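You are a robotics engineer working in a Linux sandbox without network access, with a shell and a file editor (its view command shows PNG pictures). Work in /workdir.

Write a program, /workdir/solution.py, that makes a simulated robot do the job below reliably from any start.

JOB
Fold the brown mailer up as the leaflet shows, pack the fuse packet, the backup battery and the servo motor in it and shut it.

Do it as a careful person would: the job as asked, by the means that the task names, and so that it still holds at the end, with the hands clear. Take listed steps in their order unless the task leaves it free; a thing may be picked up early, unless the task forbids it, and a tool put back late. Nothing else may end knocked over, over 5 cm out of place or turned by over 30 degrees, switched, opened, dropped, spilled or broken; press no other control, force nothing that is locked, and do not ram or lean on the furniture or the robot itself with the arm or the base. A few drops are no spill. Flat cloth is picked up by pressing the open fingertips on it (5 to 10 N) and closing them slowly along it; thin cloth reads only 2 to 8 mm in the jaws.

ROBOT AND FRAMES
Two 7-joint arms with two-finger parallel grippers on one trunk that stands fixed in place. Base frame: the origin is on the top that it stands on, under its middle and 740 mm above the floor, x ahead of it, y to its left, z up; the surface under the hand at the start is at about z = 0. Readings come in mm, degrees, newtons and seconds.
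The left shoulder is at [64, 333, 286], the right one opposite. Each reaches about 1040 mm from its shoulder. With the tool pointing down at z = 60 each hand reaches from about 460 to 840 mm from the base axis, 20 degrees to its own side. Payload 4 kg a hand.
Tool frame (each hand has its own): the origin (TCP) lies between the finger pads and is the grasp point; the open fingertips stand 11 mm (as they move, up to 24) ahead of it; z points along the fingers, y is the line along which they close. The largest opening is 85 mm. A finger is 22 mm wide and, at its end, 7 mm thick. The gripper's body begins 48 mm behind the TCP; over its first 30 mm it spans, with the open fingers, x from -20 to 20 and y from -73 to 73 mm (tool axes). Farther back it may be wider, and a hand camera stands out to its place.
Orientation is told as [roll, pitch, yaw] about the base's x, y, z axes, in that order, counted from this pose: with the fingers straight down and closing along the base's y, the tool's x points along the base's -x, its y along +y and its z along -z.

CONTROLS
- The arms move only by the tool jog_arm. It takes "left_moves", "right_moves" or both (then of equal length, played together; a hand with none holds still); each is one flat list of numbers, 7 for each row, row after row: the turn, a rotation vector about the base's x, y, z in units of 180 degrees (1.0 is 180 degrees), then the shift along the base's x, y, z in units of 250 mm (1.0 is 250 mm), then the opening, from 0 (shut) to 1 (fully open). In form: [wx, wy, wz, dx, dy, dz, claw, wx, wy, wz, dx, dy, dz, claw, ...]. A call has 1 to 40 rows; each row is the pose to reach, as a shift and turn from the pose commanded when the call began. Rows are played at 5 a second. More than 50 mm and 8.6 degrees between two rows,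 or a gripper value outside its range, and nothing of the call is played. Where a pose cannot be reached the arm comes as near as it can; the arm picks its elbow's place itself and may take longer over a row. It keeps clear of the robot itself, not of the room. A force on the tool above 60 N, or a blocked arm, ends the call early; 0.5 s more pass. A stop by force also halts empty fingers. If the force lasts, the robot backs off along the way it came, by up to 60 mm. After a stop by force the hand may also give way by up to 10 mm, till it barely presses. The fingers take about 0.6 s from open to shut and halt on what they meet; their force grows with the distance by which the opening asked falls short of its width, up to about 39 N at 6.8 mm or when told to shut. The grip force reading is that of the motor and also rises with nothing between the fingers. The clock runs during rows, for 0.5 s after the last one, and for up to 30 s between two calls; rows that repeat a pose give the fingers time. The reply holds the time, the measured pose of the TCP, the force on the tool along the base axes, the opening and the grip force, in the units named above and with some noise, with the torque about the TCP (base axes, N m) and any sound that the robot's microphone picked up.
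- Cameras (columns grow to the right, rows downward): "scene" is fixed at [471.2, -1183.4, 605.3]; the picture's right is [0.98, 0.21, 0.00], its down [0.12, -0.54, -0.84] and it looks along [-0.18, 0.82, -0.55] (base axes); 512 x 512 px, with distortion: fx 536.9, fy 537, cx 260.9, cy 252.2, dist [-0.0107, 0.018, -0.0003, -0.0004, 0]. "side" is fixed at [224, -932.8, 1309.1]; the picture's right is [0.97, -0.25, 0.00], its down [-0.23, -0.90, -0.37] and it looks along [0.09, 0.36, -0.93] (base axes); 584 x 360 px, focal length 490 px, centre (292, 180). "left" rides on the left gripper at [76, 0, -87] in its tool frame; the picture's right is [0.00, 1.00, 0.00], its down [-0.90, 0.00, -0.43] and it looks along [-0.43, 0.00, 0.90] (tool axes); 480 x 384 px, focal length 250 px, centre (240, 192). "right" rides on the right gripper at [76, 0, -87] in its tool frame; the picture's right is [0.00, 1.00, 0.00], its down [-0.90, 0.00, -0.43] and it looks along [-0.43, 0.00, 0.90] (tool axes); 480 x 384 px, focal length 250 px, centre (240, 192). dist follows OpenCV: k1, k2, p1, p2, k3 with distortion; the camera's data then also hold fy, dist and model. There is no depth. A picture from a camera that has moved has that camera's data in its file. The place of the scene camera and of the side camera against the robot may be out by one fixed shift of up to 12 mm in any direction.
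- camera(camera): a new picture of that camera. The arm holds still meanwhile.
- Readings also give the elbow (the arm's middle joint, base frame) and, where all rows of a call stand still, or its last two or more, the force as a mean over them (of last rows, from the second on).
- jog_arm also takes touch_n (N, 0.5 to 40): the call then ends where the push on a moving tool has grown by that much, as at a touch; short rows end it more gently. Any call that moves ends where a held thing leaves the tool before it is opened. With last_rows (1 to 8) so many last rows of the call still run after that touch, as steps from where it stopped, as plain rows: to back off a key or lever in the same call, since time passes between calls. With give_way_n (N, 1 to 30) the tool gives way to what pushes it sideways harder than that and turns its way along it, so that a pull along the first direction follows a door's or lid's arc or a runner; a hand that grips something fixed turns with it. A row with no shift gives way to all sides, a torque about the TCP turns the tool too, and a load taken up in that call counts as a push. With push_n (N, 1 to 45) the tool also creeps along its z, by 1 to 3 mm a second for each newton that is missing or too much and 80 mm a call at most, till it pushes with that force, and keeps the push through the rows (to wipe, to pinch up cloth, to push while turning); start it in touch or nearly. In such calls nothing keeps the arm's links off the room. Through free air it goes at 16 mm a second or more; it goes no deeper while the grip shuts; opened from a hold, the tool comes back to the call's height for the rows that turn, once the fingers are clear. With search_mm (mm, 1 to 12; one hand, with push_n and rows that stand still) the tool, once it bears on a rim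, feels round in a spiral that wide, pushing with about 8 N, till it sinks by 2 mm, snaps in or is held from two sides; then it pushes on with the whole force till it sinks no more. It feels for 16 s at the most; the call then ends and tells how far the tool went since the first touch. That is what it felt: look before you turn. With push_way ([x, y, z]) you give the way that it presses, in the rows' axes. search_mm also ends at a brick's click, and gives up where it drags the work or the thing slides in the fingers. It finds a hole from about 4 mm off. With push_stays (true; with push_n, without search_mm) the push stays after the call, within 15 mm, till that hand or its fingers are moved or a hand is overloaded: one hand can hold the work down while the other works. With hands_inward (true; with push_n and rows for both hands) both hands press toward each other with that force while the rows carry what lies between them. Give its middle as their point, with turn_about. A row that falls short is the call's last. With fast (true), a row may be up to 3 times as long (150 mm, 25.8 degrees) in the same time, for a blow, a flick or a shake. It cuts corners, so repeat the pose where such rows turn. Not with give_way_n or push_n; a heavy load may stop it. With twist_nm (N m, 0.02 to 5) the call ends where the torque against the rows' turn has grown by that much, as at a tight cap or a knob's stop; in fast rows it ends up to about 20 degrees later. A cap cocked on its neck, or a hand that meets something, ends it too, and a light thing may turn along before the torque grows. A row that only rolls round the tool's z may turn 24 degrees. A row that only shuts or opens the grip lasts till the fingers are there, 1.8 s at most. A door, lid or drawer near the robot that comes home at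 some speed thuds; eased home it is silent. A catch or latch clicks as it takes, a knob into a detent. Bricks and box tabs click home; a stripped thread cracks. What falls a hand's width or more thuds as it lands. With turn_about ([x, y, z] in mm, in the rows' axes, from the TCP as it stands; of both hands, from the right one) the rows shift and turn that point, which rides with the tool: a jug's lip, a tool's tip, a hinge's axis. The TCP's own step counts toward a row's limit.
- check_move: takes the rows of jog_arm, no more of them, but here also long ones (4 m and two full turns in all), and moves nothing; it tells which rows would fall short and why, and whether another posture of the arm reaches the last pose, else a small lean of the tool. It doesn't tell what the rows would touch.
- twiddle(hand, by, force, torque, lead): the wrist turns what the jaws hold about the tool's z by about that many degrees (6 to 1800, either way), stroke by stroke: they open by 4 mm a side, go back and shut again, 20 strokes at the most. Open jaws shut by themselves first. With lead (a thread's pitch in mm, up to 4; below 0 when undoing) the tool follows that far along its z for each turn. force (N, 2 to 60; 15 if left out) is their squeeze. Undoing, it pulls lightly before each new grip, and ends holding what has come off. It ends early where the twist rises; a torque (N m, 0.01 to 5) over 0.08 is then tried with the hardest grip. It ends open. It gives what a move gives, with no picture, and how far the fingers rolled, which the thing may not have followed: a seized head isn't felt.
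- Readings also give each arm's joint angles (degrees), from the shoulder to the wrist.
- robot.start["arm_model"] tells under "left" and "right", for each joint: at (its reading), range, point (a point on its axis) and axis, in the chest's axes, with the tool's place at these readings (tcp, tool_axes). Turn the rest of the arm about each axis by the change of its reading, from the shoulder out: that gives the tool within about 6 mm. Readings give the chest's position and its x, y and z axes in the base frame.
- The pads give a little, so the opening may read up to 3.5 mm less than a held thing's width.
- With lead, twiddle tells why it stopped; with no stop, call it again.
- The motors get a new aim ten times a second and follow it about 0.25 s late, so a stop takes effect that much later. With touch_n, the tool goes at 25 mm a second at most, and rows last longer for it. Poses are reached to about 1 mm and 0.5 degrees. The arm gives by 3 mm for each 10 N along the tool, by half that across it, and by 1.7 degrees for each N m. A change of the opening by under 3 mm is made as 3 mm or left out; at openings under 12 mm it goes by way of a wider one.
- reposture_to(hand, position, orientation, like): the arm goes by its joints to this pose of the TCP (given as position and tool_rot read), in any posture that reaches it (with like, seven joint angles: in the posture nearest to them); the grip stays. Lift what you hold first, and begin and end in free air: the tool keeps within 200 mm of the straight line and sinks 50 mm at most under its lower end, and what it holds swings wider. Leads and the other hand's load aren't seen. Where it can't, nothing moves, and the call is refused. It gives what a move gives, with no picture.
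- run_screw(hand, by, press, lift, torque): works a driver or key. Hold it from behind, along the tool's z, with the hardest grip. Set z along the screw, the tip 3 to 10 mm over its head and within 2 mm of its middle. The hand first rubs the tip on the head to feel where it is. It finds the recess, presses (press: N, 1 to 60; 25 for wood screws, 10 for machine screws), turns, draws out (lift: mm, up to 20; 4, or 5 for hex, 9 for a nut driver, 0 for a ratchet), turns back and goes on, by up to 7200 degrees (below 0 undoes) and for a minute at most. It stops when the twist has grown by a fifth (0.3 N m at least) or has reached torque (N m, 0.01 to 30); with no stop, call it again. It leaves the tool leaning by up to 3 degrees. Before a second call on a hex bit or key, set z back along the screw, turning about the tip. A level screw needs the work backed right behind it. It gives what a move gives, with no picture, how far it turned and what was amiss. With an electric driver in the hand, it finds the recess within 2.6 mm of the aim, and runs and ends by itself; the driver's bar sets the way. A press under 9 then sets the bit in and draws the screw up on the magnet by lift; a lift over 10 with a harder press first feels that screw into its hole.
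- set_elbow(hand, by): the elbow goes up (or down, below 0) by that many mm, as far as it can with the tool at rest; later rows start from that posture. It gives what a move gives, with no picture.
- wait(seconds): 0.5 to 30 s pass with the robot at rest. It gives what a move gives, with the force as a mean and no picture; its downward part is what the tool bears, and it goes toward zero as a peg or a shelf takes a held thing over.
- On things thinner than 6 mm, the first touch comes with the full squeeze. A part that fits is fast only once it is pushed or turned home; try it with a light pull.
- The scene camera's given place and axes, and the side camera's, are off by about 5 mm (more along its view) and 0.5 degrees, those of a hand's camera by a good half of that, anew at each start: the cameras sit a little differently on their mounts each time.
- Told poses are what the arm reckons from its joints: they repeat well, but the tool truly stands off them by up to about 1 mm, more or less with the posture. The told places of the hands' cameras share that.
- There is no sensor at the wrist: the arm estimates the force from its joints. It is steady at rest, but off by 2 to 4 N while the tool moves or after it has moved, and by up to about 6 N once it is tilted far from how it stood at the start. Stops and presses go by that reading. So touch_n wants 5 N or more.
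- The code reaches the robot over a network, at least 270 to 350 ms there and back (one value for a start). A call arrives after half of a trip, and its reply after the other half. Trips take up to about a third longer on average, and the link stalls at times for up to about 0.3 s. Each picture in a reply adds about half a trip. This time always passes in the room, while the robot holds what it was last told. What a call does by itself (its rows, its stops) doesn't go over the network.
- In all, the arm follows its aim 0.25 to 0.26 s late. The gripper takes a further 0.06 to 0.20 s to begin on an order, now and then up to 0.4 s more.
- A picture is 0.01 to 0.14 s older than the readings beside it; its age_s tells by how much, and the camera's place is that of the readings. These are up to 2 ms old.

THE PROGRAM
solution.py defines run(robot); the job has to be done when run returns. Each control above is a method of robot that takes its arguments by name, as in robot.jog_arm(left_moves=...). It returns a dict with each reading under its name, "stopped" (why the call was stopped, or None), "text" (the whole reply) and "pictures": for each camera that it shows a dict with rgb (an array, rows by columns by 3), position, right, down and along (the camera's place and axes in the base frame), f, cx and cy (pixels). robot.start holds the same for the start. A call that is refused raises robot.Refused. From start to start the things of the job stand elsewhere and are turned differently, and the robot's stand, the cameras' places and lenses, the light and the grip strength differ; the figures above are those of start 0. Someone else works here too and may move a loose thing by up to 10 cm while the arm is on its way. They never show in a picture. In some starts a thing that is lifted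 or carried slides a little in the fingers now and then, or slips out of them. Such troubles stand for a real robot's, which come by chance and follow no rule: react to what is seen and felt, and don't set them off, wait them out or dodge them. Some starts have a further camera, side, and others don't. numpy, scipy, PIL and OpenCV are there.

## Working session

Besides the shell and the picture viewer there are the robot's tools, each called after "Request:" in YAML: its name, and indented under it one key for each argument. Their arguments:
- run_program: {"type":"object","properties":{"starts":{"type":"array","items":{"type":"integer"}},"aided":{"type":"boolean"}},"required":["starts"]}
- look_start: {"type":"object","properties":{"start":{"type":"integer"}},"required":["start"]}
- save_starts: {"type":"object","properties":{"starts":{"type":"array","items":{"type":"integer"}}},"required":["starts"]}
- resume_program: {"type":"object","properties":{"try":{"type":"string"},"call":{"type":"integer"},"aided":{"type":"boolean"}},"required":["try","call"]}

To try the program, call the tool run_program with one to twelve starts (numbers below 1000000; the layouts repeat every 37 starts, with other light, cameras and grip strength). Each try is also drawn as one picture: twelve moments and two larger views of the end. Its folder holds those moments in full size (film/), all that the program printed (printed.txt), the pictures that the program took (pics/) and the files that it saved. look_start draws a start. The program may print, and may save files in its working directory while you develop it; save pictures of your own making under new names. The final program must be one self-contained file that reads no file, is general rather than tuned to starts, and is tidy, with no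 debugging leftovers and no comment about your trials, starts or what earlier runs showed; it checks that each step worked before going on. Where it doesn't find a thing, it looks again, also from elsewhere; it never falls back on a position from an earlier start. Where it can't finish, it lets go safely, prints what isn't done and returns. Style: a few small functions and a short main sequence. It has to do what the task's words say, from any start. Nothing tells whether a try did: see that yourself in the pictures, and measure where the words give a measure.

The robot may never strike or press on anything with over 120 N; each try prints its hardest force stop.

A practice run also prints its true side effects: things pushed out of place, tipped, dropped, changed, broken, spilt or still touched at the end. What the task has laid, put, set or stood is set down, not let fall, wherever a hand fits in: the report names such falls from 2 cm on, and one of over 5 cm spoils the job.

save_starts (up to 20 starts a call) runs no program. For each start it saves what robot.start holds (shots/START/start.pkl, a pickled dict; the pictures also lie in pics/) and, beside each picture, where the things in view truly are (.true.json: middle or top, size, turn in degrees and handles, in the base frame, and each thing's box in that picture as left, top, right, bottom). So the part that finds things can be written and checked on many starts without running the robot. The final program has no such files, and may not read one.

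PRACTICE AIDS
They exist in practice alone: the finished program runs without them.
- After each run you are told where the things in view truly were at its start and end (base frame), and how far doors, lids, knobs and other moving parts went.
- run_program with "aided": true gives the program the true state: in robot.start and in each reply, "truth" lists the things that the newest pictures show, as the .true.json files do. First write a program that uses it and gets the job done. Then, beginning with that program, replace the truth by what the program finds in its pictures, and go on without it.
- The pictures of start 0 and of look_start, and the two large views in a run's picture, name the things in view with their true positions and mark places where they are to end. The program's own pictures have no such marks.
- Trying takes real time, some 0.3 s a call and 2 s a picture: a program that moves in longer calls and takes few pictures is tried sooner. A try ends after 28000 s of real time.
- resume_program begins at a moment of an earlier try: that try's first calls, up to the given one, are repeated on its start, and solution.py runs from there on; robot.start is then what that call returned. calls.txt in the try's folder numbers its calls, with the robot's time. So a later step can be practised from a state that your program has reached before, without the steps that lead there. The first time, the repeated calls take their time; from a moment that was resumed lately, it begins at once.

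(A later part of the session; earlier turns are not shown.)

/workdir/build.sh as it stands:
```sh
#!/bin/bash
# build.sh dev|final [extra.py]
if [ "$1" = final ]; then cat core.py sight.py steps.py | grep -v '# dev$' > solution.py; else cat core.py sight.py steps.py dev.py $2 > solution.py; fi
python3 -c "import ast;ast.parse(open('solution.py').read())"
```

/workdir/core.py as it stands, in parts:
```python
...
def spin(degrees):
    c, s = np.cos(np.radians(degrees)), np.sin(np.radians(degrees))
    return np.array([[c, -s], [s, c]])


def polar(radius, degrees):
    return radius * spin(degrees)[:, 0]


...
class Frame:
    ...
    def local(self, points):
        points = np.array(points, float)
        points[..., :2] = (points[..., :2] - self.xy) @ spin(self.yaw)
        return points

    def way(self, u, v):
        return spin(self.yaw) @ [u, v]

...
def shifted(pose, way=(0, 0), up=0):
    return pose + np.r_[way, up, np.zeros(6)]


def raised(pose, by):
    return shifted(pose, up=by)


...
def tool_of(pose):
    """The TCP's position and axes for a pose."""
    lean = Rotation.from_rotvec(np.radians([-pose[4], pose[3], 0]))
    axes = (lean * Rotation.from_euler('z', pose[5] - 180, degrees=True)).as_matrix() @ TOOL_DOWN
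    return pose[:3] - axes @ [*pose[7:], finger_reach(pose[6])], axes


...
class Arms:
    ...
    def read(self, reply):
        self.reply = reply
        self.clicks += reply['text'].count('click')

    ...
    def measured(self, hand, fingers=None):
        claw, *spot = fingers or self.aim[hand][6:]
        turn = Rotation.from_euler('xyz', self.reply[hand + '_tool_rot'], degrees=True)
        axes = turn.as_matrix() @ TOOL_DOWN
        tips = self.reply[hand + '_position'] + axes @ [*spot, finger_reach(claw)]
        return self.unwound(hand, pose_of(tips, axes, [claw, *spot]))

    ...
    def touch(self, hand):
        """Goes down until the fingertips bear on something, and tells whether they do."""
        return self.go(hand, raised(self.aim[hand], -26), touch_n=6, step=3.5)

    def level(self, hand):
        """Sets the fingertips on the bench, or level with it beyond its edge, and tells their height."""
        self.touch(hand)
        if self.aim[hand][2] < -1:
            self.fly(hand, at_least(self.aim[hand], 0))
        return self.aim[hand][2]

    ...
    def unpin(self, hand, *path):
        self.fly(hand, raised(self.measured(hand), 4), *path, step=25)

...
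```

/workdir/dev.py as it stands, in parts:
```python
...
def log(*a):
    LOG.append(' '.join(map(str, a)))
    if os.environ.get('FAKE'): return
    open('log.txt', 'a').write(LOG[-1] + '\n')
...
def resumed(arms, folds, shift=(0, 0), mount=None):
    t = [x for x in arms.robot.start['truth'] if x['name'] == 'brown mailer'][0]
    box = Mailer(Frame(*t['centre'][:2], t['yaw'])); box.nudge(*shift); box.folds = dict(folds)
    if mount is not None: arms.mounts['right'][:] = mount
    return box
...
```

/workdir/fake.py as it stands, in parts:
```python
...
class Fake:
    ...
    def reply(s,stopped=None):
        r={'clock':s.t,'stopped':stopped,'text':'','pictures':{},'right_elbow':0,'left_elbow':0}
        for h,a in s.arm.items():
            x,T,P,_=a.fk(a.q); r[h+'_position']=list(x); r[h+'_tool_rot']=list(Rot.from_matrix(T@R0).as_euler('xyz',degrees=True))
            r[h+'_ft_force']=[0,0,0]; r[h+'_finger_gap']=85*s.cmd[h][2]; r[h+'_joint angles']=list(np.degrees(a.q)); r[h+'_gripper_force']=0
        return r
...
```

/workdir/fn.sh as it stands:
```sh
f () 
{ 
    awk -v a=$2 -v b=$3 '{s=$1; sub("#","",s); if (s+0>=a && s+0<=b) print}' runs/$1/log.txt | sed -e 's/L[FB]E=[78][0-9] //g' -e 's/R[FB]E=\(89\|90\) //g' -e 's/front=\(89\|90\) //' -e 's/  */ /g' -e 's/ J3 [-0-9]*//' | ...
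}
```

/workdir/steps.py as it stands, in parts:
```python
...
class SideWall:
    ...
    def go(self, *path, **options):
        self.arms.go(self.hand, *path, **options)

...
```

```bash
cd /workdir && grep -l "passed its limit" runs/0[6-9]*/log.txt | while read f; do echo $f; grep -B1 "passed its limit" $f | grep -v TROUBLE | cut -c1-210; done; sed -n '/^5[2-6] /p' runs/091_start75/joints.txt; for s in 85 86 90; do echo $s; grep -n -i "force" runs/093_start$s/calls.txt | head; done; ls runs/093_start85
```

```text
runs/072_start37/log.txt
#251 t606 inspect err[ 0.  -1.6  0.6] share=0.88 | front=90 LFE=90 LIW=92 LWT=87 RFE=90 RIW=92 RWT=88
   #252 jog_arm ['stopped in row 16 (left hand): the force on the tool passed its limit at 66 N (the readings are from after the stop) (hand on the other arm); the commanded pose is now th']
--
#269 t647 inspect err[ 0.3 -1.9  0.6] share=0.71 | front=90 LFE=90 LIW=92 LWT=87 RFE=90 RIW=92 RWT=88
   #270 jog_arm ['stopped in row 11 (right hand): the force on the tool passed its limit at 60 N (the readings are from after the stop) (hand on the other arm); the commanded pose is now t']
--
#287 t683 inspect err[-0.5 -2.   0.6] share=0.78 | front=90 LFE=90 LIW=92 LWT=87 RFE=90 RIW=92 RWT=88
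   #288 jog_arm ['stopped in row 11 (left hand): the force on the tool passed its limit at 61 N (the readings are from after the stop) (hand on the other arm); the commanded pose is now th']
--
#305 t719 inspect err[ 0.2 -2.2  0.6] share=0.68 | front=90 LFE=90 LIW=92 LWT=87 RFE=90 RIW=92 RWT=88
   #306 jog_arm ['stopped in row 11 (left hand): the force on the tool passed its limit at 60 N (the readings are from after the stop) (hand on the other arm); the commanded pose is now th']
runs/072_start38/log.txt
#252 t596 inspect err[-1.5  1.2 -0.2] share=0.93 | front=90 LFE=90 LIW=92 LWT=88 RFE=90 RIW=86 RWT=93
   #253 jog_arm ['stopped in row 16 (left hand): the force on the tool passed its limit at 60 N (the readings are from after the stop) (hand on the other arm); the commanded pose is now th']
--
#270 t639 inspect err[-1.4  1.4 -0.2] share=0.95 | front=90 LFE=90 LIW=92 LWT=88 RFE=90 RIW=86 RWT=93
   #271 jog_arm ['stopped in row 11 (left hand): the force on the tool passed its limit at 60 N (the readings are from after the stop) (hand on the other arm); the commanded pose is now th']
--
#288 t675 inspect err[-1.3  1.4 -0.2] share=0.94 | front=90 LFE=90 LIW=92 LWT=88 RFE=90 RIW=86 RWT=93
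   #289 jog_arm ['stopped in row 11 (left hand): the force on the tool passed its limit at 65 N (the readings are from after the stop) (hand on the other arm); the commanded pose is now th']
--
#306 t712 inspect err[-1.5  1.4 -0.2] share=0.95 | front=90 LFE=90 LIW=92 LWT=88 RFE=90 RIW=86 RWT=93
   #307 jog_arm ['stopped in row 11 (right hand): the force on the tool passed its limit at 60 N (the readings are from after the stop) (hand on the other arm); the commanded pose is now t']
runs/072_start39/log.txt
#240 t573 inspect err[ 1.2  3.1 -0.4] share=0.95 | front=90 LFE=90 LIW=88 LWT=91 lid=2 RFE=90 RIW=92 RWT=87
   #241 jog_arm ['stopped in row 16 (left hand): the force on the tool passed its limit at 60 N (the readings are from after the stop) (hand on the other arm); the commanded pose is now th']
--
#258 t618 inspect err[ 1.5  2.9 -0.4] share=0.95 | front=90 LFE=90 LIW=88 LWT=91 lid=2 RFE=90 RIW=92 RWT=87
   #259 jog_arm ['stopped in row 11 (left hand): the force on the tool passed its limit at 61 N (the readings are from after the stop) (hand on the other arm); the commanded pose is now th']
--
#276 t655 inspect err[ 1.5  3.  -0.4] share=0.95 | front=90 LFE=90 LIW=88 LWT=91 lid=2 RFE=90 RIW=92 RWT=87
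   #277 jog_arm ['stopped in row 11 (right hand): the force on the tool passed its limit at 63 N (the readings are from after the stop); the commanded pose is now the measured one']
--
#294 t691 inspect err[ 1.5  3.1 -0.4] share=0.95 | front=90 LFE=90 LIW=88 LWT=91 lid=2 RFE=90 RIW=92 RWT=87
   #295 jog_arm ['stopped in row 11 (right hand): the force on the tool passed its limit at 62 N (the readings are from after the stop) (hand on the other arm); the commanded pose is now t']
runs/072_start40/log.txt
#230 t558 inspect err[-0.6 -1.6  0.4] share=0.94 | front=90 LFE=90 LIW=92 LWT=87 RFE=90 RIW=96 RWT=83
   #231 jog_arm ['stopped in row 16 (right hand): the force on the tool passed its limit at 60 N (the readings are from after the stop) (hand on the other arm); the commanded pose is now t']
--
#248 t598 inspect err[-0.7 -1.6  0.4] share=0.94 | front=90 LFE=90 LIW=92 LWT=87 RFE=90 RIW=96 RWT=83
   #249 jog_arm ['stopped in row 11 (right hand): the force on the tool passed its limit at 61 N (the readings are from after the stop) (hand on the other arm); the commanded pose is now t']
--
#266 t634 inspect err[-0.6 -1.4  0.3] share=0.94 | front=90 LFE=90 LIW=92 LWT=87 RFE=90 RIW=96 RWT=83
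   #267 jog_arm ['stopped in row 11 (right hand): the force on the tool passed its limit at 62 N (the readings are from after the stop) (hand on the other arm); the commanded pose is now t']
--
#284 t671 inspect err[-0.7 -1.6  0.4] share=0.94 | front=90 LFE=90 LIW=92 LWT=87 RFE=90 RIW=96 RWT=83
   #285 jog_arm ['stopped in row 11 (left hand): the force on the tool passed its limit at 61 N (the readings are from after the stop) (hand on the other arm); the commanded pose is now th']
runs/072_start41/log.txt
#235 t540 inspect err[-0.9 -1.1  0.2] share=0.95 | front=90 LFE=90 LIW=87 LWT=93 RFE=90 RIW=92 RWT=88
   #236 jog_arm ['stopped in row 16 (right hand): the force on the tool passed its limit at 60 N (the readings are from after the stop) (hand on the other arm); the commanded pose is now t']
--
#253 t582 inspect err[-0.7 -1.2  0.2] share=0.95 | front=90 LFE=90 LIW=87 LWT=93 RFE=90 RIW=92 RWT=88
   #254 jog_arm ['stopped in row 11 (left hand): the force on the tool passed its limit at 60 N (the readings are from after the stop) (hand on the other arm); the commanded pose is now th']
--
#271 t616 inspect err[-1.  -1.1  0.2] share=0.95 | front=90 LFE=90 LIW=87 LWT=93 RFE=90 RIW=92 RWT=88
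   #272 jog_arm ['stopped in row 11 (left hand): the force on the tool passed its limit at 60 N (the readings are from after the stop) (hand on the other arm); the commanded pose is now th']
--
#289 t650 inspect err[-1.  -1.1  0.2] share=0.95 | front=90 LFE=90 LIW=87 LWT=93 RFE=90 RIW=92 RWT=88
   #290 jog_arm ['stopped in row 11 (right hand): the force on the tool passed its limit at 64 N (the readings are from after the stop) (hand on the other arm); the commanded pose is now t']
runs/072_start42/log.txt
#218 t518 inspect err[-1.3  1.1  0.1] share=0.93 | front=90 LFE=90 LIW=92 LWT=87 RFE=90 RIW=91 RWT=88
   #219 jog_arm ['the left forearm leant on something, up to 24 N', 'stopped in row 16 (left hand): the force on the tool passed its limit at 64 N (the readings are from after the stop) (hand on the other arm);
--
#236 t569 inspect err[-1.5  0.9  0.1] share=0.93 | front=90 LFE=90 LIW=92 LWT=87 RFE=90 RIW=91 RWT=88
   #237 jog_arm ['stopped in row 11 (left hand): the force on the tool passed its limit at 62 N (the readings are from after the stop) (hand on the other arm); the commanded pose is now th']
--
#254 t604 inspect err[-1.3  1.   0.1] share=0.93 | front=90 LFE=90 LIW=92 LWT=87 RFE=90 RIW=91 RWT=88
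   #255 jog_arm ['stopped in row 11 (right hand): the force on the tool passed its limit at 60 N (the readings are from after the stop) (hand on the other arm); the commanded pose is now t']
--
#272 t640 inspect err[-1.2  0.9  0.1] share=0.93 | front=90 LFE=90 LIW=92 LWT=87 RFE=90 RIW=91 RWT=88
   #273 jog_arm ['stopped in row 11 (left hand): the force on the tool passed its limit at 60 N (the readings are from after the stop) (hand on the other arm); the commanded pose is now th']
runs/074_start50/log.txt
#55 t107 inspect err[2.4 1.7 0.1] share=0.88 | 
   #61 jog_arm ['stopped in row 4 (left hand): the force on the tool passed its limit at 60 N (the readings are from after the stop); the commanded pose is now the measured one']
--
#78 t157 inspect err[ 2.5  0.9 -0.2] share=0.84 | 
   #84 jog_arm ['stopped in row 4 (left hand): the force on the tool passed its limit at 60 N (the readings are from after the stop); the commanded pose is now the measured one']
runs/074_start51/log.txt
#292 t692 t67 err[  0.2 -18.9  -8.7]  | back=91 LBE=90 LFE=90 LIW=87 LLW=95 LOW=90 LWT=93 lid=28 RLW=36 RWT=96 tuck=125 | r [ 29  11 104] F[ 1 15 26] gap 55.6 J3 16
   #294 jog_arm ['stopped in row 9 (right hand): the force on the tool passed its limit at 70 N (the readings are from after the stop); the commanded pose is now the measured one']
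runs/076_start50/log.txt
L [321.3, -421.5, 23.5] [2.4, 10.8, 27.3] [-0.05, 0.27, -0.07] [189.0, -21.0, 477.9] R [242.3, -579.4, 23.7] [-10.7, -12.2, 0.0] [234.1, -487.1, 635.1] None
   #5 jog_arm ['stopped in row 2 (left hand): the force on the tool passed its limit at 60 N (the readings are from after the stop); the commanded pose is now the measured one']
a hand was held up (stopped in row 2 (left hand): the force on the tool passed its limit at 60 N (the readings are from after the stop); the commanded pose is now the measured one)
L [321.8, -422.5, 26.1] [-0.7, -2.0, -1.4] [0.09, 0.21, 0.0] [189.1, -20.0, 480.1] R [244.4, -579.0, 23.9] [-0.5, 1.9, 0.2] [235.1, -485.0, 636.0] stopped in row 2 (left hand): the force on the tool passed its 
runs/079_start61/log.txt
#46 t100 edge err[-4.2 -5.7  0.6]  |  | r [-70 -61   3] F[-1  1 -1] gap 0.0 J3 2 o[-68  31   4]
   #47 jog_arm ['right hand out of reach, approached as far as the arm can: row 11 (row 11: joint 4 at its end (1 is at the shoulder); short by 2.0 mm and 0.0 degrees)', 'stopped in row 12 (left hand): the forc
--
#70 t149 edge err[-3.3 -5.5 -0. ]  |  | r [-70 -70   3] F[-2 -1  0] gap 0.0 J3 5 o[-68  30   4]
   #71 jog_arm ['right hand out of reach, approached as far as the arm can: row 14 (row 14: joint 4 at its end (1 is at the shoulder); short by 1.0 mm and 0.0 degrees)', 'stopped in row 15 (left hand): the forc
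runs/080_start70/log.txt
#11 t27 inspect err[ 1.3 -0.6  0.3] share=0.81 | 
   #17 jog_arm ['stopped in row 7 (left hand): the force on the tool passed its limit at 60 N (the readings are from after the stop); the commanded pose is now the measured one']
runs/091_start75/log.txt
#48 t97 inspect at[ 271.5 -461.7  305.5] share=0.89 | 
   #55 jog_arm ['stopped in row 7 (left hand): the force on the tool passed its limit at 60 N (the readings are from after the stop); the commanded pose is now the measured one']
52 [74, 66, 5, 61, -17, 17, -73] [173, -37, 458] [-51, 32, 17, 134, -30, 18, -51] [197, -506, 643]
53 [74, 66, 5, 61, -17, 17, -73] [173, -37, 458] [-55, 36, 11, 134, -33, 12, -48] [198, -538, 624]
54 [74, 66, 5, 61, -17, 17, -74] [173, -37, 458] [-52, 33, 15, 134, -31, 16, -49] [197, -517, 637]
55 [74, 66, 5, 61, -18, 17, -74] [172, -37, 458] [-47, 33, 17, 134, -32, 15, -53] [215, -503, 637]
56 [74, 66, 5, 61, -18, 17, -73] [173, -37, 458] [-46, 33, 18, 134, -32, 15, -53] [214, -501, 638]
85
86
90
calls.txt
film
film.png
pics
printed.txt
solution.py
```

```bash
cd /workdir && cat > x2.py <<'EOF'

def show(arms, box, tag):
    r = arms.reply
    T = {x['name']: x for x in arms.robot.truth or []}
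    s = '%s %s' % (tag, r['clock'])
    for h in ('left', 'right'):
        F = np.array(r[h + '_ft_force'], float); F[:2] = F[:2] @ spin(box.yaw)
        s += ' | %s %s F%s J%s' % (h[0], box.local(arms.measured(h)[:3]), F, np.round(r[h + '_joint angles'], 1))
    log(s, {n[13:]: round(x['now']) for n, x in T.items() if n.startswith('brown mailer ') and abs(x.get('now', 0)) > 1.5}, box.local(T['brown mailer']['centre'][:2]) if 'brown mailer' in T else '')
def do_job(arms):
    box = resumed(arms, {})
    arms.aim['right'] = arms.measured('right', [0, -11, 0])
    inward = box.way(0, 1)
    show(arms, box, 'start')
    push = dict(push_n=17, push_way=[*inward, 0])
    lift = [polar(62, fold) for fold in range(3, 61, 3)]
    try:
        arms.go('right', *[shifted(arms.aim['right'], inward * (62 - out), z) for out, z in lift], **push)
        show(arms, box, 'done')
    except Unfinished as e:
        show(arms, box, 'stop'); log(arms.reply['text'])
    raise SystemExit
EOF
./build.sh dev x2.py; cat runs/076_start50/log.txt | cut -c1-260 | head -20
```

```text
L [320.0, -421.8, 23.4] [2.2, 9.9, 26.3] [0.15, 0.26, -0.11] [189.9, -21.0, 479.0] R [231.7, -583.5, 24.0] [-0.5, 2.1, 0.5] [222.1, -499.0, 635.0] stopped in row 5 (right hand): the force on the tool changed by as much as was asked; the commanded pose now lies
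L [320.0, -421.9, 23.4] [2.4, 9.7, 26.4] [0.16, 0.28, -0.11] [189.9, -21.0, 479.0] R [231.8, -583.6, 24.2] [-0.4, 2.2, 0.5] [222.1, -499.0, 635.0] None
L [320.5, -421.9, 23.4] [2.4, 9.5, 26.1] [-0.02, 0.35, -0.03] [189.1, -21.0, 478.9] R [237.9, -580.2, 23.9] [-12.3, -9.1, 1.8] [230.9, -489.9, 635.1] None
L [320.9, -421.5, 23.5] [2.4, 11.1, 27.2] [0.0, 0.26, -0.13] [189.1, -21.0, 478.9] R [240.6, -579.8, 23.8] [-10.9, -9.8, 0.6] [231.9, -489.0, 635.2] None
L [321.3, -421.5, 23.5] [2.4, 10.8, 27.3] [-0.05, 0.27, -0.07] [189.0, -21.0, 477.9] R [242.3, -579.4, 23.7] [-10.7, -12.2, 0.0] [234.1, -487.1, 635.1] None
   #5 jog_arm ['stopped in row 2 (left hand): the force on the tool passed its limit at 60 N (the readings are from after the stop); the commanded pose is now the measured one']
a hand was held up (stopped in row 2 (left hand): the force on the tool passed its limit at 60 N (the readings are from after the stop); the commanded pose is now the measured one)
L [321.8, -422.5, 26.1] [-0.7, -2.0, -1.4] [0.09, 0.21, 0.0] [189.1, -20.0, 480.1] R [244.4, -579.0, 23.9] [-0.5, 1.9, 0.2] [235.1, -485.0, 636.0] stopped in row 2 (left hand): the force on the tool passed its limit at 60 N (the readings are from after the sto
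```

Request:
resume_program:
  try: "runs/091_start75"
  call: 54
  aided: true

```text
start 75: the program ran to its end; ended at 120 s after 1 calls; force stops 0; side effects: spares mailer is still touched; picture: runs/097_start75/film.png
truly, at the start (base frame, mm): brown mailer middle [245.0, -408.0, 2.0], turned -59.0 degrees; fuse packet middle [528.0, -557.0, 9.0], turned -49.0 degrees; brown mailer inside top [248.0, -405.0, 3.0], turned -59.0 degrees; backup battery middle [580.0, -491.0, 9.0], turned -89.0 degrees; servo motor middle [468.0, -623.0, 9.0], turned -56.0 degrees; leaflet middle [511.0, -84.0, 133.0], turned -46.0 degrees; brown mailer right inner wall middle [347.0, -578.0, 2.0], turned to 0.0 degrees (shut 90.0, open 0.0); brown mailer right wall top middle [330.0, -549.0, 2.0], turned to 0.0 degrees (shut 90.0, open 0.0); brown mailer right outer wall middle [312.0, -519.0, 2.0], turned to -0.0 degrees (shut 90.0, open 0.0); brown mailer right back ear middle [382.0, -465.0, 2.0], turned to 0.0 degrees (shut 90.0, open 0.0); brown mailer right front ear middle [232.0, -556.0, 2.0], turned to -0.0 degrees (shut 90.0, open 0.0); brown mailer left lid wing middle [339.0, -222.0, 2.0], turned to 0.0 degrees (shut 90.0, open 0.0); brown mailer right lid wing middle [453.0, -411.0, 2.0], turned to 0.0 degrees (shut 90.0, open 0.0); pink cloth middle [146.0, -24.0, 17.0], its own corners [[87.0, -79.0, 1.0], [165.0, -61.0, 1.0], [229.0, 74.0, 1.0], [116.0, 59.0, 6.0]], 26% lying open; brown mailer left back ear middle [258.0, -259.0, 2.0], turned to 0.0 degrees (shut 90.0, open 0.0); brown mailer tuck flap middle [467.0, -273.0, 2.0], turned to -0.0 degrees (shut 90.0, open 0.0)
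truly, at the end (base frame, mm): brown mailer middle [271.0, -467.0, 2.0], turned -54.0 degrees; fuse packet middle [550.0, -581.0, 9.0], turned -135.0 degrees; brown mailer inside top [274.0, -465.0, 3.0], turned -54.0 degrees; backup battery middle [614.0, -517.0, 9.0], turned -136.0 degrees; servo motor middle [494.0, -640.0, 9.0], turned -135.0 degrees; brown mailer back wall middle [343.0, -415.0, 2.0], turned to 0.0 degrees (shut 90.0, open 0.0); brown mailer right outer wall middle [347.0, -572.0, 2.0], turned to 0.2 degrees (shut 90.0, open 0.0); brown mailer right front ear middle [270.0, -616.0, 2.0], turned to 0.2 degrees (shut 90.0, open 0.0); brown mailer front wall middle [199.0, -519.0, 2.0], turned to 0.1 degrees (shut 90.0, open 0.0); brown mailer right back ear middle [412.0, -513.0, 2.0], turned to 0.2 degrees (shut 90.0, open 0.0); brown mailer right wall top middle [367.0, -601.0, 2.0], turned to 0.0 degrees (shut 90.0, open 0.0); brown mailer lid middle [414.0, -364.0, 2.0], turned to -0.0 degrees (shut 90.0, open 0.0); brown mailer left back ear middle [271.0, -318.0, 2.0], turned to 0.2 degrees (shut 90.0, open 0.0); brown mailer left outer wall middle [195.0, -362.0, 2.0], turned to 0.0 degrees (shut 90.0, open 0.0); brown mailer right inner wall middle [387.0, -629.0, 2.0], turned to 0.0 degrees (shut 90.0, open 0.0); brown mailer right lid wing middle [479.0, -453.0, 2.0], turned to 0.1 degrees (shut 90.0, open 0.0)
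truly, parts that move: brown mailer right inner wall turns from 90 (shut) to 0 (open) degrees: 0 at the start, 0 to 0 on the way, 0 at the end; brown mailer right wall top turns from 90 (shut) to 0 (open) degrees: 0 at the start, 0 to 0 on the way, 0 at the end; brown mailer right outer wall turns from 90 (shut) to 0 (open) degrees: -0 at the start, -0 to 0.2 on the way, 0.2 at the end; brown mailer right back ear turns from 90 (shut) to 0 (open) degrees: 0 at the start, 0 to 0.2 on the way, 0.2 at the end; brown mailer right front ear turns from 90 (shut) to 0 (open) degrees: -0 at the start, -0 to 0.2 on the way, 0.2 at the end; brown mailer left lid wing turns from 90 (shut) to 0 (open) degrees: 0 at the start, 0 to 0 on the way, 0 at the end; brown mailer right lid wing turns from 90 (shut) to 0 (open) degrees: 0 at the start, 0 to 0.1 on the way, 0.1 at the end; brown mailer left back ear turns from 90 (shut) to 0 (open) degrees: 0 at the start, 0 to 0.2 on the way, 0.2 at the end
```

```bash
cd /workdir && cat runs/097_start75/log.txt | cut -c1-330; . ./fn.sh; f 091_start75 48 90 220
```

```text
start 114.5 | l [26.  36.1  4.1] F[-6.   7.8 26.8] J[ 73.8  65.8   5.1  60.8 -17.4  17.2 -73.5] | r [  65.3 -128.4    0.3] F[ 0.7 -0.5 -1.9] J[-52.4  33.3  14.9 133.9 -31.4  15.7 -49.2] {} [0. 0.]
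done 119.4 | l [26.2 35.8  4.1] F[-5.   6.7 26.3] J[ 73.7  65.9   5.   60.8 -17.5  17.1 -73.4] | r [ 64.9 -17.   54. ] F[ 0.2 -1.4  0.6] J[-20.3  25.3  28.8 131.4 -25.5  28.3 -75.1] {} [0. 0.]
#48 t97 inspect at[ 271.5 -461.7 305.5] share=0.89 | 
 #55 jog_arm ['stopped in row 7 (left hand): the force on the tool passed its limit at 60 N (the readings are from after the stop); the commanded pose is now the measured one']
#55 t117 TROUBLE what=raising the front wall why=a hand was held up (stopped in row 7 (left hand): the force on the tool passed its limit at 60 N (the readings are from after the stop); the commanded pose is now the meas
#70 t144 AGAIN what=raising the front wall | 
#72 t145 inspect at[ 277.5 -460.6 307.5] share=0.89 | 
#79 t166 edge at[ 277.5 -460.6 307.5] | | r [ 75 -117 1] F[ 3 -17 1] gap 0.0 o[32 35 4]
#80 t170 lifted at[ 277.5 -460.6 307.5] | | r [ 74 -83 57] F[ 4 -9 6] gap 0.0
#82 t184 over at[ 277.5 -460.6 307.5] | 
#86 t195 inspect at[ 281.4 -461.2 309. ] share=0.86 front=83.21 | 
#88 t197 inspect at[ 281.6 -461.2 309. ] share=0.86 front=83.23 | 
#90 t201 pinch gap=2.8 | 
```

```bash
cd /workdir && python3 - <<'EOF'
s=open('x2.py').read()
a=s.index("    try:\n"); b=s.index("    except Unfinished")
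s=s[:a]+"""    try:
        arms.go('right', shifted(arms.aim['right'], inward * 17), step=3, rest=5, **push)
        show(arms, box, 'edge')
        arms.go('right', *[shifted(arms.aim['right'], inward * (62 - out), z) for out, z in lift], **push)
        show(arms, box, 'done')
"""+s[b:]
open('x2.py','w').write(s)
EOF
./build.sh dev x2.py
```

```text
(no output)
```

Request:
resume_program:
  try: "runs/091_start75"
  call: 54
  aided: true

```text
start 75: the program ran to its end; ended at 117 s after 1 calls; force stops 1, the hardest at 60 N; side effects: spares mailer is still touched; picture: runs/098_start75/film.png
truly, at the start (base frame, mm): brown mailer middle [245.0, -408.0, 2.0], turned -59.0 degrees; fuse packet middle [528.0, -557.0, 9.0], turned -49.0 degrees; brown mailer inside top [248.0, -405.0, 3.0], turned -59.0 degrees; backup battery middle [580.0, -491.0, 9.0], turned -89.0 degrees; servo motor middle [468.0, -623.0, 9.0], turned -56.0 degrees; leaflet middle [511.0, -84.0, 133.0], turned -46.0 degrees; brown mailer right inner wall middle [347.0, -578.0, 2.0], turned to 0.0 degrees (shut 90.0, open 0.0); brown mailer right wall top middle [330.0, -549.0, 2.0], turned to 0.0 degrees (shut 90.0, open 0.0); brown mailer right outer wall middle [312.0, -519.0, 2.0], turned to -0.0 degrees (shut 90.0, open 0.0); brown mailer right back ear middle [382.0, -465.0, 2.0], turned to 0.0 degrees (shut 90.0, open 0.0); brown mailer right front ear middle [232.0, -556.0, 2.0], turned to -0.0 degrees (shut 90.0, open 0.0); brown mailer left lid wing middle [339.0, -222.0, 2.0], turned to 0.0 degrees (shut 90.0, open 0.0); brown mailer right lid wing middle [453.0, -411.0, 2.0], turned to 0.0 degrees (shut 90.0, open 0.0); pink cloth middle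 [146.0, -24.0, 17.0], its own corners [[87.0, -79.0, 1.0], [165.0, -61.0, 1.0], [229.0, 74.0, 1.0], [116.0, 59.0, 6.0]], 26% lying open; brown mailer left back ear middle [258.0, -259.0, 2.0], turned to 0.0 degrees (shut 90.0, open 0.0); brown mailer tuck flap middle [467.0, -273.0, 2.0], turned to -0.0 degrees (shut 90.0, open 0.0)
truly, at the end (base frame, mm): brown mailer middle [276.0, -465.0, 2.0], turned -52.0 degrees; fuse packet middle [550.0, -581.0, 9.0], turned -135.0 degrees; brown mailer inside top [279.0, -462.0, 3.0], turned -52.0 degrees; backup battery middle [614.0, -517.0, 9.0], turned -136.0 degrees; servo motor middle [494.0, -640.0, 9.0], turned -135.0 degrees; brown mailer back wall middle [347.0, -410.0, 2.0], turned to 0.0 degrees (shut 90.0, open 0.0); brown mailer right front ear middle [281.0, -614.0, 2.0], turned to 0.3 degrees (shut 90.0, open 0.0); brown mailer front wall middle [206.0, -519.0, 2.0], turned to 0.1 degrees (shut 90.0, open 0.0); brown mailer right back ear middle [419.0, -506.0, 2.0], turned to 0.5 degrees (shut 90.0, open 0.0); brown mailer right outer wall middle [356.0, -568.0, 2.0], turned to 0.2 degrees (shut 90.0, open 0.0); brown mailer lid middle [416.0, -357.0, 2.0], turned to -0.0 degrees (shut 90.0, open 0.0); brown mailer left back ear middle [272.0, -316.0, 2.0], turned to 0.6 degrees (shut 90.0, open 0.0); brown mailer left outer wall middle [197.0, -362.0, 2.0], turned to 0.2 degrees (shut 90.0, open 0.0); brown mailer right wall top middle [377.0, -595.0, 2.0], turned to -0.0 degrees (shut 90.0, open 0.0); brown mailer right lid wing middle [484.0, -444.0, 2.0], turned to 0.1 degrees (shut 90.0, open 0.0); brown mailer left wall top middle [175.0, -334.0, 2.0], turned to -0.0 degrees (shut 90.0, open 0.0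)
truly, parts that move: brown mailer right inner wall turns from 90 (shut) to 0 (open) degrees: 0 at the start, 0 to 0 on the way, 0 at the end; brown mailer right wall top turns from 90 (shut) to 0 (open) degrees: 0 at the start, 0 to 0 on the way, -0 at the end; brown mailer right outer wall turns from 90 (shut) to 0 (open) degrees: -0 at the start, -0 to 0.2 on the way, 0.2 at the end; brown mailer right back ear turns from 90 (shut) to 0 (open) degrees: 0 at the start, 0 to 0.5 on the way, 0.5 at the end; brown mailer right front ear turns from 90 (shut) to 0 (open) degrees: -0 at the start, -0 to 0.3 on the way, 0.3 at the end; brown mailer left lid wing turns from 90 (shut) to 0 (open) degrees: 0 at the start, 0 to 0 on the way, 0 at the end; brown mailer right lid wing turns from 90 (shut) to 0 (open) degrees: 0 at the start, 0 to 0.1 on the way, 0.1 at the end; brown mailer left back ear turns from 90 (shut) to 0 (open) degrees: 0 at the start, 0 to 0.6 on the way, 0.6 at the end
```

```bash
cd /workdir && cat runs/098_start75/log.txt | cut -c1-330
```

```text
start 114.5 | l [26.  36.1  4.1] F[-6.   7.8 26.8] J[ 73.8  65.8   5.1  60.8 -17.4  17.2 -73.5] | r [  65.3 -128.4    0.3] F[ 0.7 -0.5 -1.9] J[-52.4  33.3  14.9 133.9 -31.4  15.7 -49.2] {} [0. 0.]
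   #1 jog_arm ['stopped in row 7 (left hand): the force on the tool passed its limit at 60 N (the readings are from after the stop); the commanded pose is now the measured one']
stop 116.7 | l [26.8 36.9  4.6] F[-1.2  0.   1.9] J[ 73.9  65.8   5.4  60.9 -17.6  17.  -73.7] | r [  69.4 -115.8   -0.2] F[-0.3  2.5  0.7] J[-46.1  33.5  17.6 134.1 -32.1  15.1 -53.5] {} [1.3 5.2]
clock: 116.7
left_position: [312.5, -453.1, 23.8]
left_tool_rot: [37.0, 0.6, -164.3]
left_ft_force: [-0.7, 1.0, 1.9]
left_wrist_torque: [-0.1, -0.1, -0.14]
left_finger_gap: 0.4
left_gripper_force: 0.5
left_joint angles: [73.9, 65.8, 5.4, 60.9, -17.6, 17.0, -73.7]
left_elbow: [170.8, -36.9, 458.0]
right_position: [209.5, -596.8, 24.1]
right_tool_rot: [-0.6, 1.7, 34.6]
right_ft_force: [1.9, 1.7, 0.7]
right_wrist_torque: [-0.26, 0.13, 0.11]
right_finger_gap: 0.0
right_gripper_force: 30.7
right_joint angles: [-46.1, 33.5, 17.6, 134.1, -32.1, 15.1, -53.5]
right_elbow: [218.1, -502.0, 635.9]
right joints allow a turn about the tool's z of: [160.0, -340.0]
chest position: [-0.1, -0.1, 285.7]
chest axes: [[1.0, 0.0, 0.0], [0.0, 1.0, 0.0], [0.0, 0.0, 1.0]]
stops so far: 1, the hardest at 60 N
stopped in row 7 (left hand): the force on the tool passed its limit at 60 N (the readings are from after the stop); the commanded pose is now the measured one
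```

```bash
cd /workdir && cat > j4.py <<'EOF'
import glob, re, ast, numpy as np
rows = {}
for d in sorted(glob.glob('runs/0[89]*_start*')):
    try: L = open(d + '/log.txt').read().split('\n'); J = {int(l.split()[0]): l for l in open(d + '/joints.txt')}
    except Exception: continue
    s = int(d.split('start')[1])
    for i, l in enumerate(L):
        m = re.match(r'#(\d+) t\d+ edge .*\| r \[\s*(-?\d+)\s+(-\d+)', l)
        if m:
            n = int(m[1]); g = lambda k: [ast.literal_eval(x) for x in re.findall(r'\[[^\]]*\]', J[k])]
            try: rows.setdefault(s % 37, []).append('%d: u%s J4 %s J3 %s%s' % (s, m[2], [g(k)[2][3] for k in (n - 1, n, n + 1, n + 2)], [g(k)[2][2] for k in (n - 1, n, n + 1)], ' TRIP' if any('passed its limit' in x for x in L[:i + 3]) else ''))
            except Exception as e: pass
            break
for k in sorted(rows): print(k, ' | '.join(rows[k][-2:]))
EOF
python3 j4.py
```

```text
0 74: u-68 J4 [132, 135, 137, 135] J3 [8, 7, 15]
1 75: u75 J4 [133, 133, 131, 132] J3 [12, 13, 22] TRIP
2 76: u75 J4 [133, 134, 133, 134] J3 [18, 18, 30]
3 77: u75 J4 [135, 134, 130, 133] J3 [7, 10, 17]
4 78: u75 J4 [133, 133, 132, 133] J3 [19, 21, 33]
5 79: u73 J4 [124, 126, 125, 125] J3 [15, 17, 24]
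6 80: u71 J4 [110, 112, 113, 112] J3 [11, 12, 14]
7 81: u74 J4 [125, 126, 126, 126] J3 [8, 9, 14]
8 82: u76 J4 [134, 135, 134, 135] J3 [14, 15, 26]
9 157: u-72 J4 [111, 116, 121, 116] J3 [2, 2, 3] | 194: u-72 J4 [111, 115, 119, 114] J3 [3, 2, 3]
10 84: u74 J4 [126, 128, 128, 128] J3 [27, 27, 37]
14 51: u72 J4 [133, 134, 133, 134] J3 [16, 16, 28] | 88: u75 J4 [133, 134, 133, 134] J3 [14, 15, 25]
24 61: u-67 J4 [128, 131, 134, 132] J3 [3, 3, 6]
26 63: u74 J4 [127, 128, 126, 127] J3 [18, 20, 28]
27 64: u76 J4 [134, 134, 131, 134] J3 [5, 7, 14]
28 65: u74 J4 [131, 132, 132, 132] J3 [9, 10, 17]
29 66: u75 J4 [131, 132, 131, 132] J3 [14, 14, 24]
30 67: u74 J4 [136, 136, 134, 136] J3 [16, 17, 31]
31 68: u75 J4 [131, 132, 130, 131] J3 [14, 16, 24] | 68: u75 J4 [132, 133, 132, 132] J3 [14, 15, 25]
32 69: u71 J4 [130, 130, 130, 130] J3 [17, 18, 28]
33 70: u73 J4 [137, 135, 132, 135] J3 [12, 14, 25] TRIP
34 71: u75 J4 [135, 136, 134, 135] J3 [21, 23, 37]
35 72: u-73 J4 [115, 121, 125, 119] J3 [3, 3, 4] | 109: u-72 J4 [115, 120, 124, 119] J3 [4, 3, 4]
36 73: u-33 J4 [131, 133, 135, 134] J3 [8, 8, 14] | 110: u-32 J4 [131, 134, 135, 133] J3 [2, 4, 6]
```

```bash
cd /workdir; grep -n "\.pin(" steps.py; python3 - <<'EOF'
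s=open('x2.py').read()
a=s.index("    try:\n"); b=s.index("    except Unfinished")
s=s[:a]+"""    try:
        arms.aim['left'] = arms.measured('left', [0, 0, 0])
        along = tool_of(arms.aim['left'])[1][:, 2]
        give = 1.2 * np.eye(3) - .6 * np.outer(along, along)
        aside = (give @ [*(-7 * inward), -27])[:2]
        log('aside', aside)
        arms.aim['left'] = shifted(arms.aim['left'], aside, -27)
        arms.unpin('left', raised(arms.measured('left'), 12)); show(arms, box, 'unpinned')
        arms.touch('left'); show(arms, box, 'touched')
        give = .15 * np.eye(3) + .15 * np.outer(along, along)
        d = give @ [*(-7 * inward), -27]
        arms.go('left', shifted(arms.aim['left'], d[:2], d[2]), step=3, rest=3); show(arms, box, 'pressed')
        arms.go('right', raised(arms.aim['right'], 9)); arms.level('right'); show(arms, box, 'levelled')
        arms.go('right', shifted(arms.aim['right'], inward * 17), step=3, rest=5, **push)
        show(arms, box, 'edge')
        arms.go('right', *[shifted(arms.aim['right'], inward * (62 - out), z) for out, z in lift], **push)
        show(arms, box, 'done')
"""+s[b:]
open('x2.py','w').write(s)
EOF
./build.sh dev x2.py
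```

```text
344:    arms.pin('left', 15)
380:    arms.pin('left', brace=-7 * inward)
427:    arms.pin('left', brace=box.way(0, 3))
719:    arms.pin('left', 20)
```

Request:
resume_program:
  try: "runs/091_start75"
  call: 54
  aided: true

```text
start 75: the program ran to its end; ended at 133 s after 8 calls; force stops 0; side effects: spares mailer is still touched; picture: runs/099_start75/film.png
truly, at the start (base frame, mm): brown mailer middle [245.0, -408.0, 2.0], turned -59.0 degrees; fuse packet middle [528.0, -557.0, 9.0], turned -49.0 degrees; brown mailer inside top [248.0, -405.0, 3.0], turned -59.0 degrees; backup battery middle [580.0, -491.0, 9.0], turned -89.0 degrees; servo motor middle [468.0, -623.0, 9.0], turned -56.0 degrees; leaflet middle [511.0, -84.0, 133.0], turned -46.0 degrees; brown mailer right inner wall middle [347.0, -578.0, 2.0], turned to 0.0 degrees (shut 90.0, open 0.0); brown mailer right wall top middle [330.0, -549.0, 2.0], turned to 0.0 degrees (shut 90.0, open 0.0); brown mailer right outer wall middle [312.0, -519.0, 2.0], turned to -0.0 degrees (shut 90.0, open 0.0); brown mailer right back ear middle [382.0, -465.0, 2.0], turned to 0.0 degrees (shut 90.0, open 0.0); brown mailer right front ear middle [232.0, -556.0, 2.0], turned to -0.0 degrees (shut 90.0, open 0.0); brown mailer left lid wing middle [339.0, -222.0, 2.0], turned to 0.0 degrees (shut 90.0, open 0.0); brown mailer right lid wing middle [453.0, -411.0, 2.0], turned to 0.0 degrees (shut 90.0, open 0.0); pink cloth middle [146.0, -24.0, 17.0], its own corners [[87.0, -79.0, 1.0], [165.0, -61.0, 1.0], [229.0, 74.0, 1.0], [116.0, 59.0, 6.0]], 26% lying open; brown mailer left back ear middle [258.0, -259.0, 2.0], turned to 0.0 degrees (shut 90.0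, open 0.0); brown mailer tuck flap middle [467.0, -273.0, 2.0], turned to -0.0 degrees (shut 90.0, open 0.0)
truly, at the end (base frame, mm): brown mailer middle [293.0, -449.0, 2.0], turned -51.0 degrees; fuse packet middle [550.0, -581.0, 9.0], turned -135.0 degrees; brown mailer inside top [296.0, -447.0, 3.0], turned -51.0 degrees; backup battery middle [614.0, -517.0, 9.0], turned -136.0 degrees; servo motor middle [494.0, -640.0, 9.0], turned -135.0 degrees; brown mailer back wall middle [362.0, -393.0, 2.0], turned to 0.0 degrees (shut 90.0, open 0.0); brown mailer right outer wall middle [375.0, -550.0, 2.0], turned to 0.0 degrees (shut 90.0, open 0.0); brown mailer front wall middle [224.0, -506.0, 2.0], turned to 0.8 degrees (shut 90.0, open 0.0); brown mailer right front ear middle [301.0, -598.0, 2.0], turned to 0.2 degrees (shut 90.0, open 0.0); brown mailer right wall top middle [397.0, -577.0, 2.0], turned to 0.0 degrees (shut 90.0, open 0.0); brown mailer right back ear middle [437.0, -487.0, 2.0], turned to 0.2 degrees (shut 90.0, open 0.0); brown mailer left outer wall middle [210.0, -349.0, 2.0], turned to 0.1 degrees (shut 90.0, open 0.0); brown mailer right inner wall middle [419.0, -603.0, 2.0], turned to 0.0 degrees (shut 90.0, open 0.0); brown mailer left back ear middle [284.0, -301.0, 2.0], turned to 0.3 degrees (shut 90.0, open 0.0); brown mailer lid middle [429.0, -337.0, 2.0], turned to -0.0 degrees (shut 90.0, open 0.0); brown mailer left front ear middle [149.0, -412.0, 2.0], turned to 0.3 degrees (shut 90.0, open 0.0)
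truly, parts that move: brown mailer right inner wall turns from 90 (shut) to 0 (open) degrees: 0 at the start, 0 to 0 on the way, 0 at the end; brown mailer right wall top turns from 90 (shut) to 0 (open) degrees: 0 at the start, 0 to 0 on the way, 0 at the end; brown mailer right outer wall turns from 90 (shut) to 0 (open) degrees: -0 at the start, -0 to 0.2 on the way, 0 at the end; brown mailer right back ear turns from 90 (shut) to 0 (open) degrees: 0 at the start, 0 to 0.2 on the way, 0.2 at the end; brown mailer right front ear turns from 90 (shut) to 0 (open) degrees: -0 at the start, -0 to 0.2 on the way, 0.2 at the end; brown mailer left lid wing turns from 90 (shut) to 0 (open) degrees: 0 at the start, 0 to 0.1 on the way, 0.1 at the end; brown mailer right lid wing turns from 90 (shut) to 0 (open) degrees: 0 at the start, 0 to 0.1 on the way, 0.1 at the end; brown mailer left back ear turns from 90 (shut) to 0 (open) degrees: 0 at the start, 0 to 0.3 on the way, 0.3 at the end
```

```bash
cd /workdir && cat runs/099_start75/log.txt | cut -c1-330
```

```text
start 114.5 | l [26.  36.1  4.1] F[-6.   7.8 26.8] J[ 73.8  65.8   5.1  60.8 -17.4  17.2 -73.5] | r [  65.3 -128.4    0.3] F[ 0.7 -0.5 -1.9] J[-52.4  33.3  14.9 133.9 -31.4  15.7 -49.2] {} [0. 0.]
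aside [-9.1  3. ]
unpinned 116.0 | l [24.4 37.9 12. ] F[ 0.5 -1.1 -2.8] J[ 73.6  65.4   5.7  58.6 -17.3  21.8 -73.7] | r [  65.4 -128.4    0.2] F[ 0.9 -0.6 -1.8] J[-52.2  33.3  15.2 133.8 -31.3  15.9 -49.3] {} [-1.4 -0.2]
touched 118.0 | l [25.6 37.6  5.4] F[ 0.4 -1.2 -1.1] J[ 73.4  66.    5.3  58.8 -17.4  20.6 -73.4] | r [  65.4 -128.4    0.2] F[ 1.1 -0.5 -2. ] J[-52.2  33.3  15.2 133.8 -31.3  15.9 -49.3] {} [-1.4 -0.2]
pressed 120.0 | l [27.3 35.9  4.8] F[-2.7  0.2  6.2] J[ 73.8  66.4   5.9  57.9 -17.4  21.2 -73.8] | r [  65.4 -128.4    0.2] F[ 1.1 -0.5 -1.9] J[-52.2  33.3  15.2 133.8 -31.3  15.9 -49.3] {} [ 0.2 -1.4]
levelled 124.6 | l [27.5 35.8  4.8] F[-2.4  0.1  6.1] J[ 73.8  66.4   5.9  57.9 -17.4  21.1 -73.9] | r [  64.6 -128.5   -0.1] F[ 1.9 -0.9  0.6] J[-52.3  33.3  15.  134.  -31.7  15.7 -48.8] {} [ 0.2 -1.4]
edge 127.6 | l [28.8 37.6  4.5] F[-1.1  1.7  4.4] J[ 73.7  66.5   6.   57.8 -17.4  21.1 -73.9] | r [ 66.7 -94.7   0.4] F[ 0.9 -7.3  1.8] J[-44.4  33.2  16.4 134.5 -33.4  15.4 -54.1] {} [-0.7 22.8]
done 132.5 | l [28.8 36.9  4.5] F[-0.6  1.2  4.4] J[ 73.7  66.5   5.9  57.8 -17.4  21.1 -73.8] | r [65.1 17.7 54. ] F[ 0.4 -0.2  0.3] J[-13.2  26.2  30.2 129.8 -26.4  29.6 -80.4] {} [-1.6 28.4]
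```

```bash
cd /workdir && grep -n "def scan" -A16 sight.py; sed -n '/^def clear_hands/,$p' steps.py
```

```text
159:def scan(view, box, folds, crease):
160-    """The fold of a crease, near what is expected or short of it, at which the silhouette covers most card."""
161-    expected = folds.get(crease, 0)
162-    return expected + max(range(-min(105, int(expected) + 21), 36, 3),
163-                          key=lambda change: cover(view, box, {**folds, crease: expected + change}) - 3 * abs(change))
164-
165-
166-def fit(views, box, folds, creases=(), mount=False):
167-    """Lays the mailer's outline on the card's edges in the views. Gives its place, its folds with the named
168-    creases measured, and the share of the outline that matches. Creases that are neither flat nor held square
169-    may give meanwhile. With mount, the camera's seat is measured too."""
170-    def unpack(x, names):
171-        return Frame(*x[:3]), {**folds, **dict(zip(names, x[10:]))}
172-
173-    def misfit(x):
174-        points = EDGE_POINTS @ np.vstack(shape(*unpack(x, loose)))
175-        return np.concatenate([((view.pixels(points[numbers], x[3:10]) - edges) * normals).sum(axis=1) + x[9]
def clear_hands(arms):
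    """Lets go, draws both hands back along their fingers, and takes them up and away."""
    def let_go(hand):
        pose = with_claw(raised(arms.measured(hand), 3), min(1, (arms.gap(hand) + 15) / 85))
        arms.go(hand, pose, rest=2)
        way = -tool_of(pose)[1][:, 2] * np.interp(pose[2], [150, 250], [90, 0])
        arms.fly(hand, shifted(pose, way[:2], way[2]), step=25)

    def withdraw(hand):
        arms.fly(hand, at_least(arms.aim[hand], 260), step=25)
        arms.fly(hand, RESTS[hand])

    for action in (let_go, withdraw, withdraw):
        for hand in ('right', 'left'):
            with suppress(Unfinished, arms.robot.Refused):
                action(hand)


def insist(what, step, arms, *arguments):
    """Does a step until its own check passes."""
    reason = 'its check kept failing'
    for _ in range(5):
        try:
            if step(arms, *arguments):
                return
        except (Unfinished, arms.robot.Refused) as trouble:
            reason = trouble
            note(arms, 'TROUBLE', what=what, why=str(trouble))  # dev
            clear_hands(arms)
            get_ready(arms)
        note(arms, 'AGAIN', what=what)  # dev
    raise Unfinished(f'{what}, and what follows ({reason})')


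def do_job(arms):
    get_ready(arms)
    box, views = survey(arms)
    places = {}
    insist('setting the things aside', make_room, arms, places, views)
    insist('freeing the mailer', unsnag, arms, box)
    insist('raising the front wall', raise_front, arms, box)
    insist('raising the back wall', raise_back, arms, box)
    insist('leaning the lid back', lean_lid, arms, box)
    for side in (-1, 1):
        insist(f'folding the {SIDES[side]} ears', fold_ears, arms, box, side)
    for side in (1, -1):
        insist(f'locking the {SIDES[side]} wall', lock_wall, arms, box, side, arms.clicks)
    for name in THINGS:
        insist(f'packing the {name}', pack, arms, box, name, places)
    get_ready(arms)
    insist('folding the right wing', fold_wing, arms, box, 1)
    insist('folding the tuck', fold_tuck, arms, box)
    insist('folding the left wing', fold_wing, arms, box, -1)
    insist('shutting the lid', shut_lid, arms, box)


def run(robot):
    robot = Logged(robot)  # dev
    arms = Arms(robot)
    try:
        do_job(arms)
    except (Unfinished, robot.Refused) as trouble:
        print('Not done:', trouble)
    clear_hands(arms)
    finish(arms)  # dev
```

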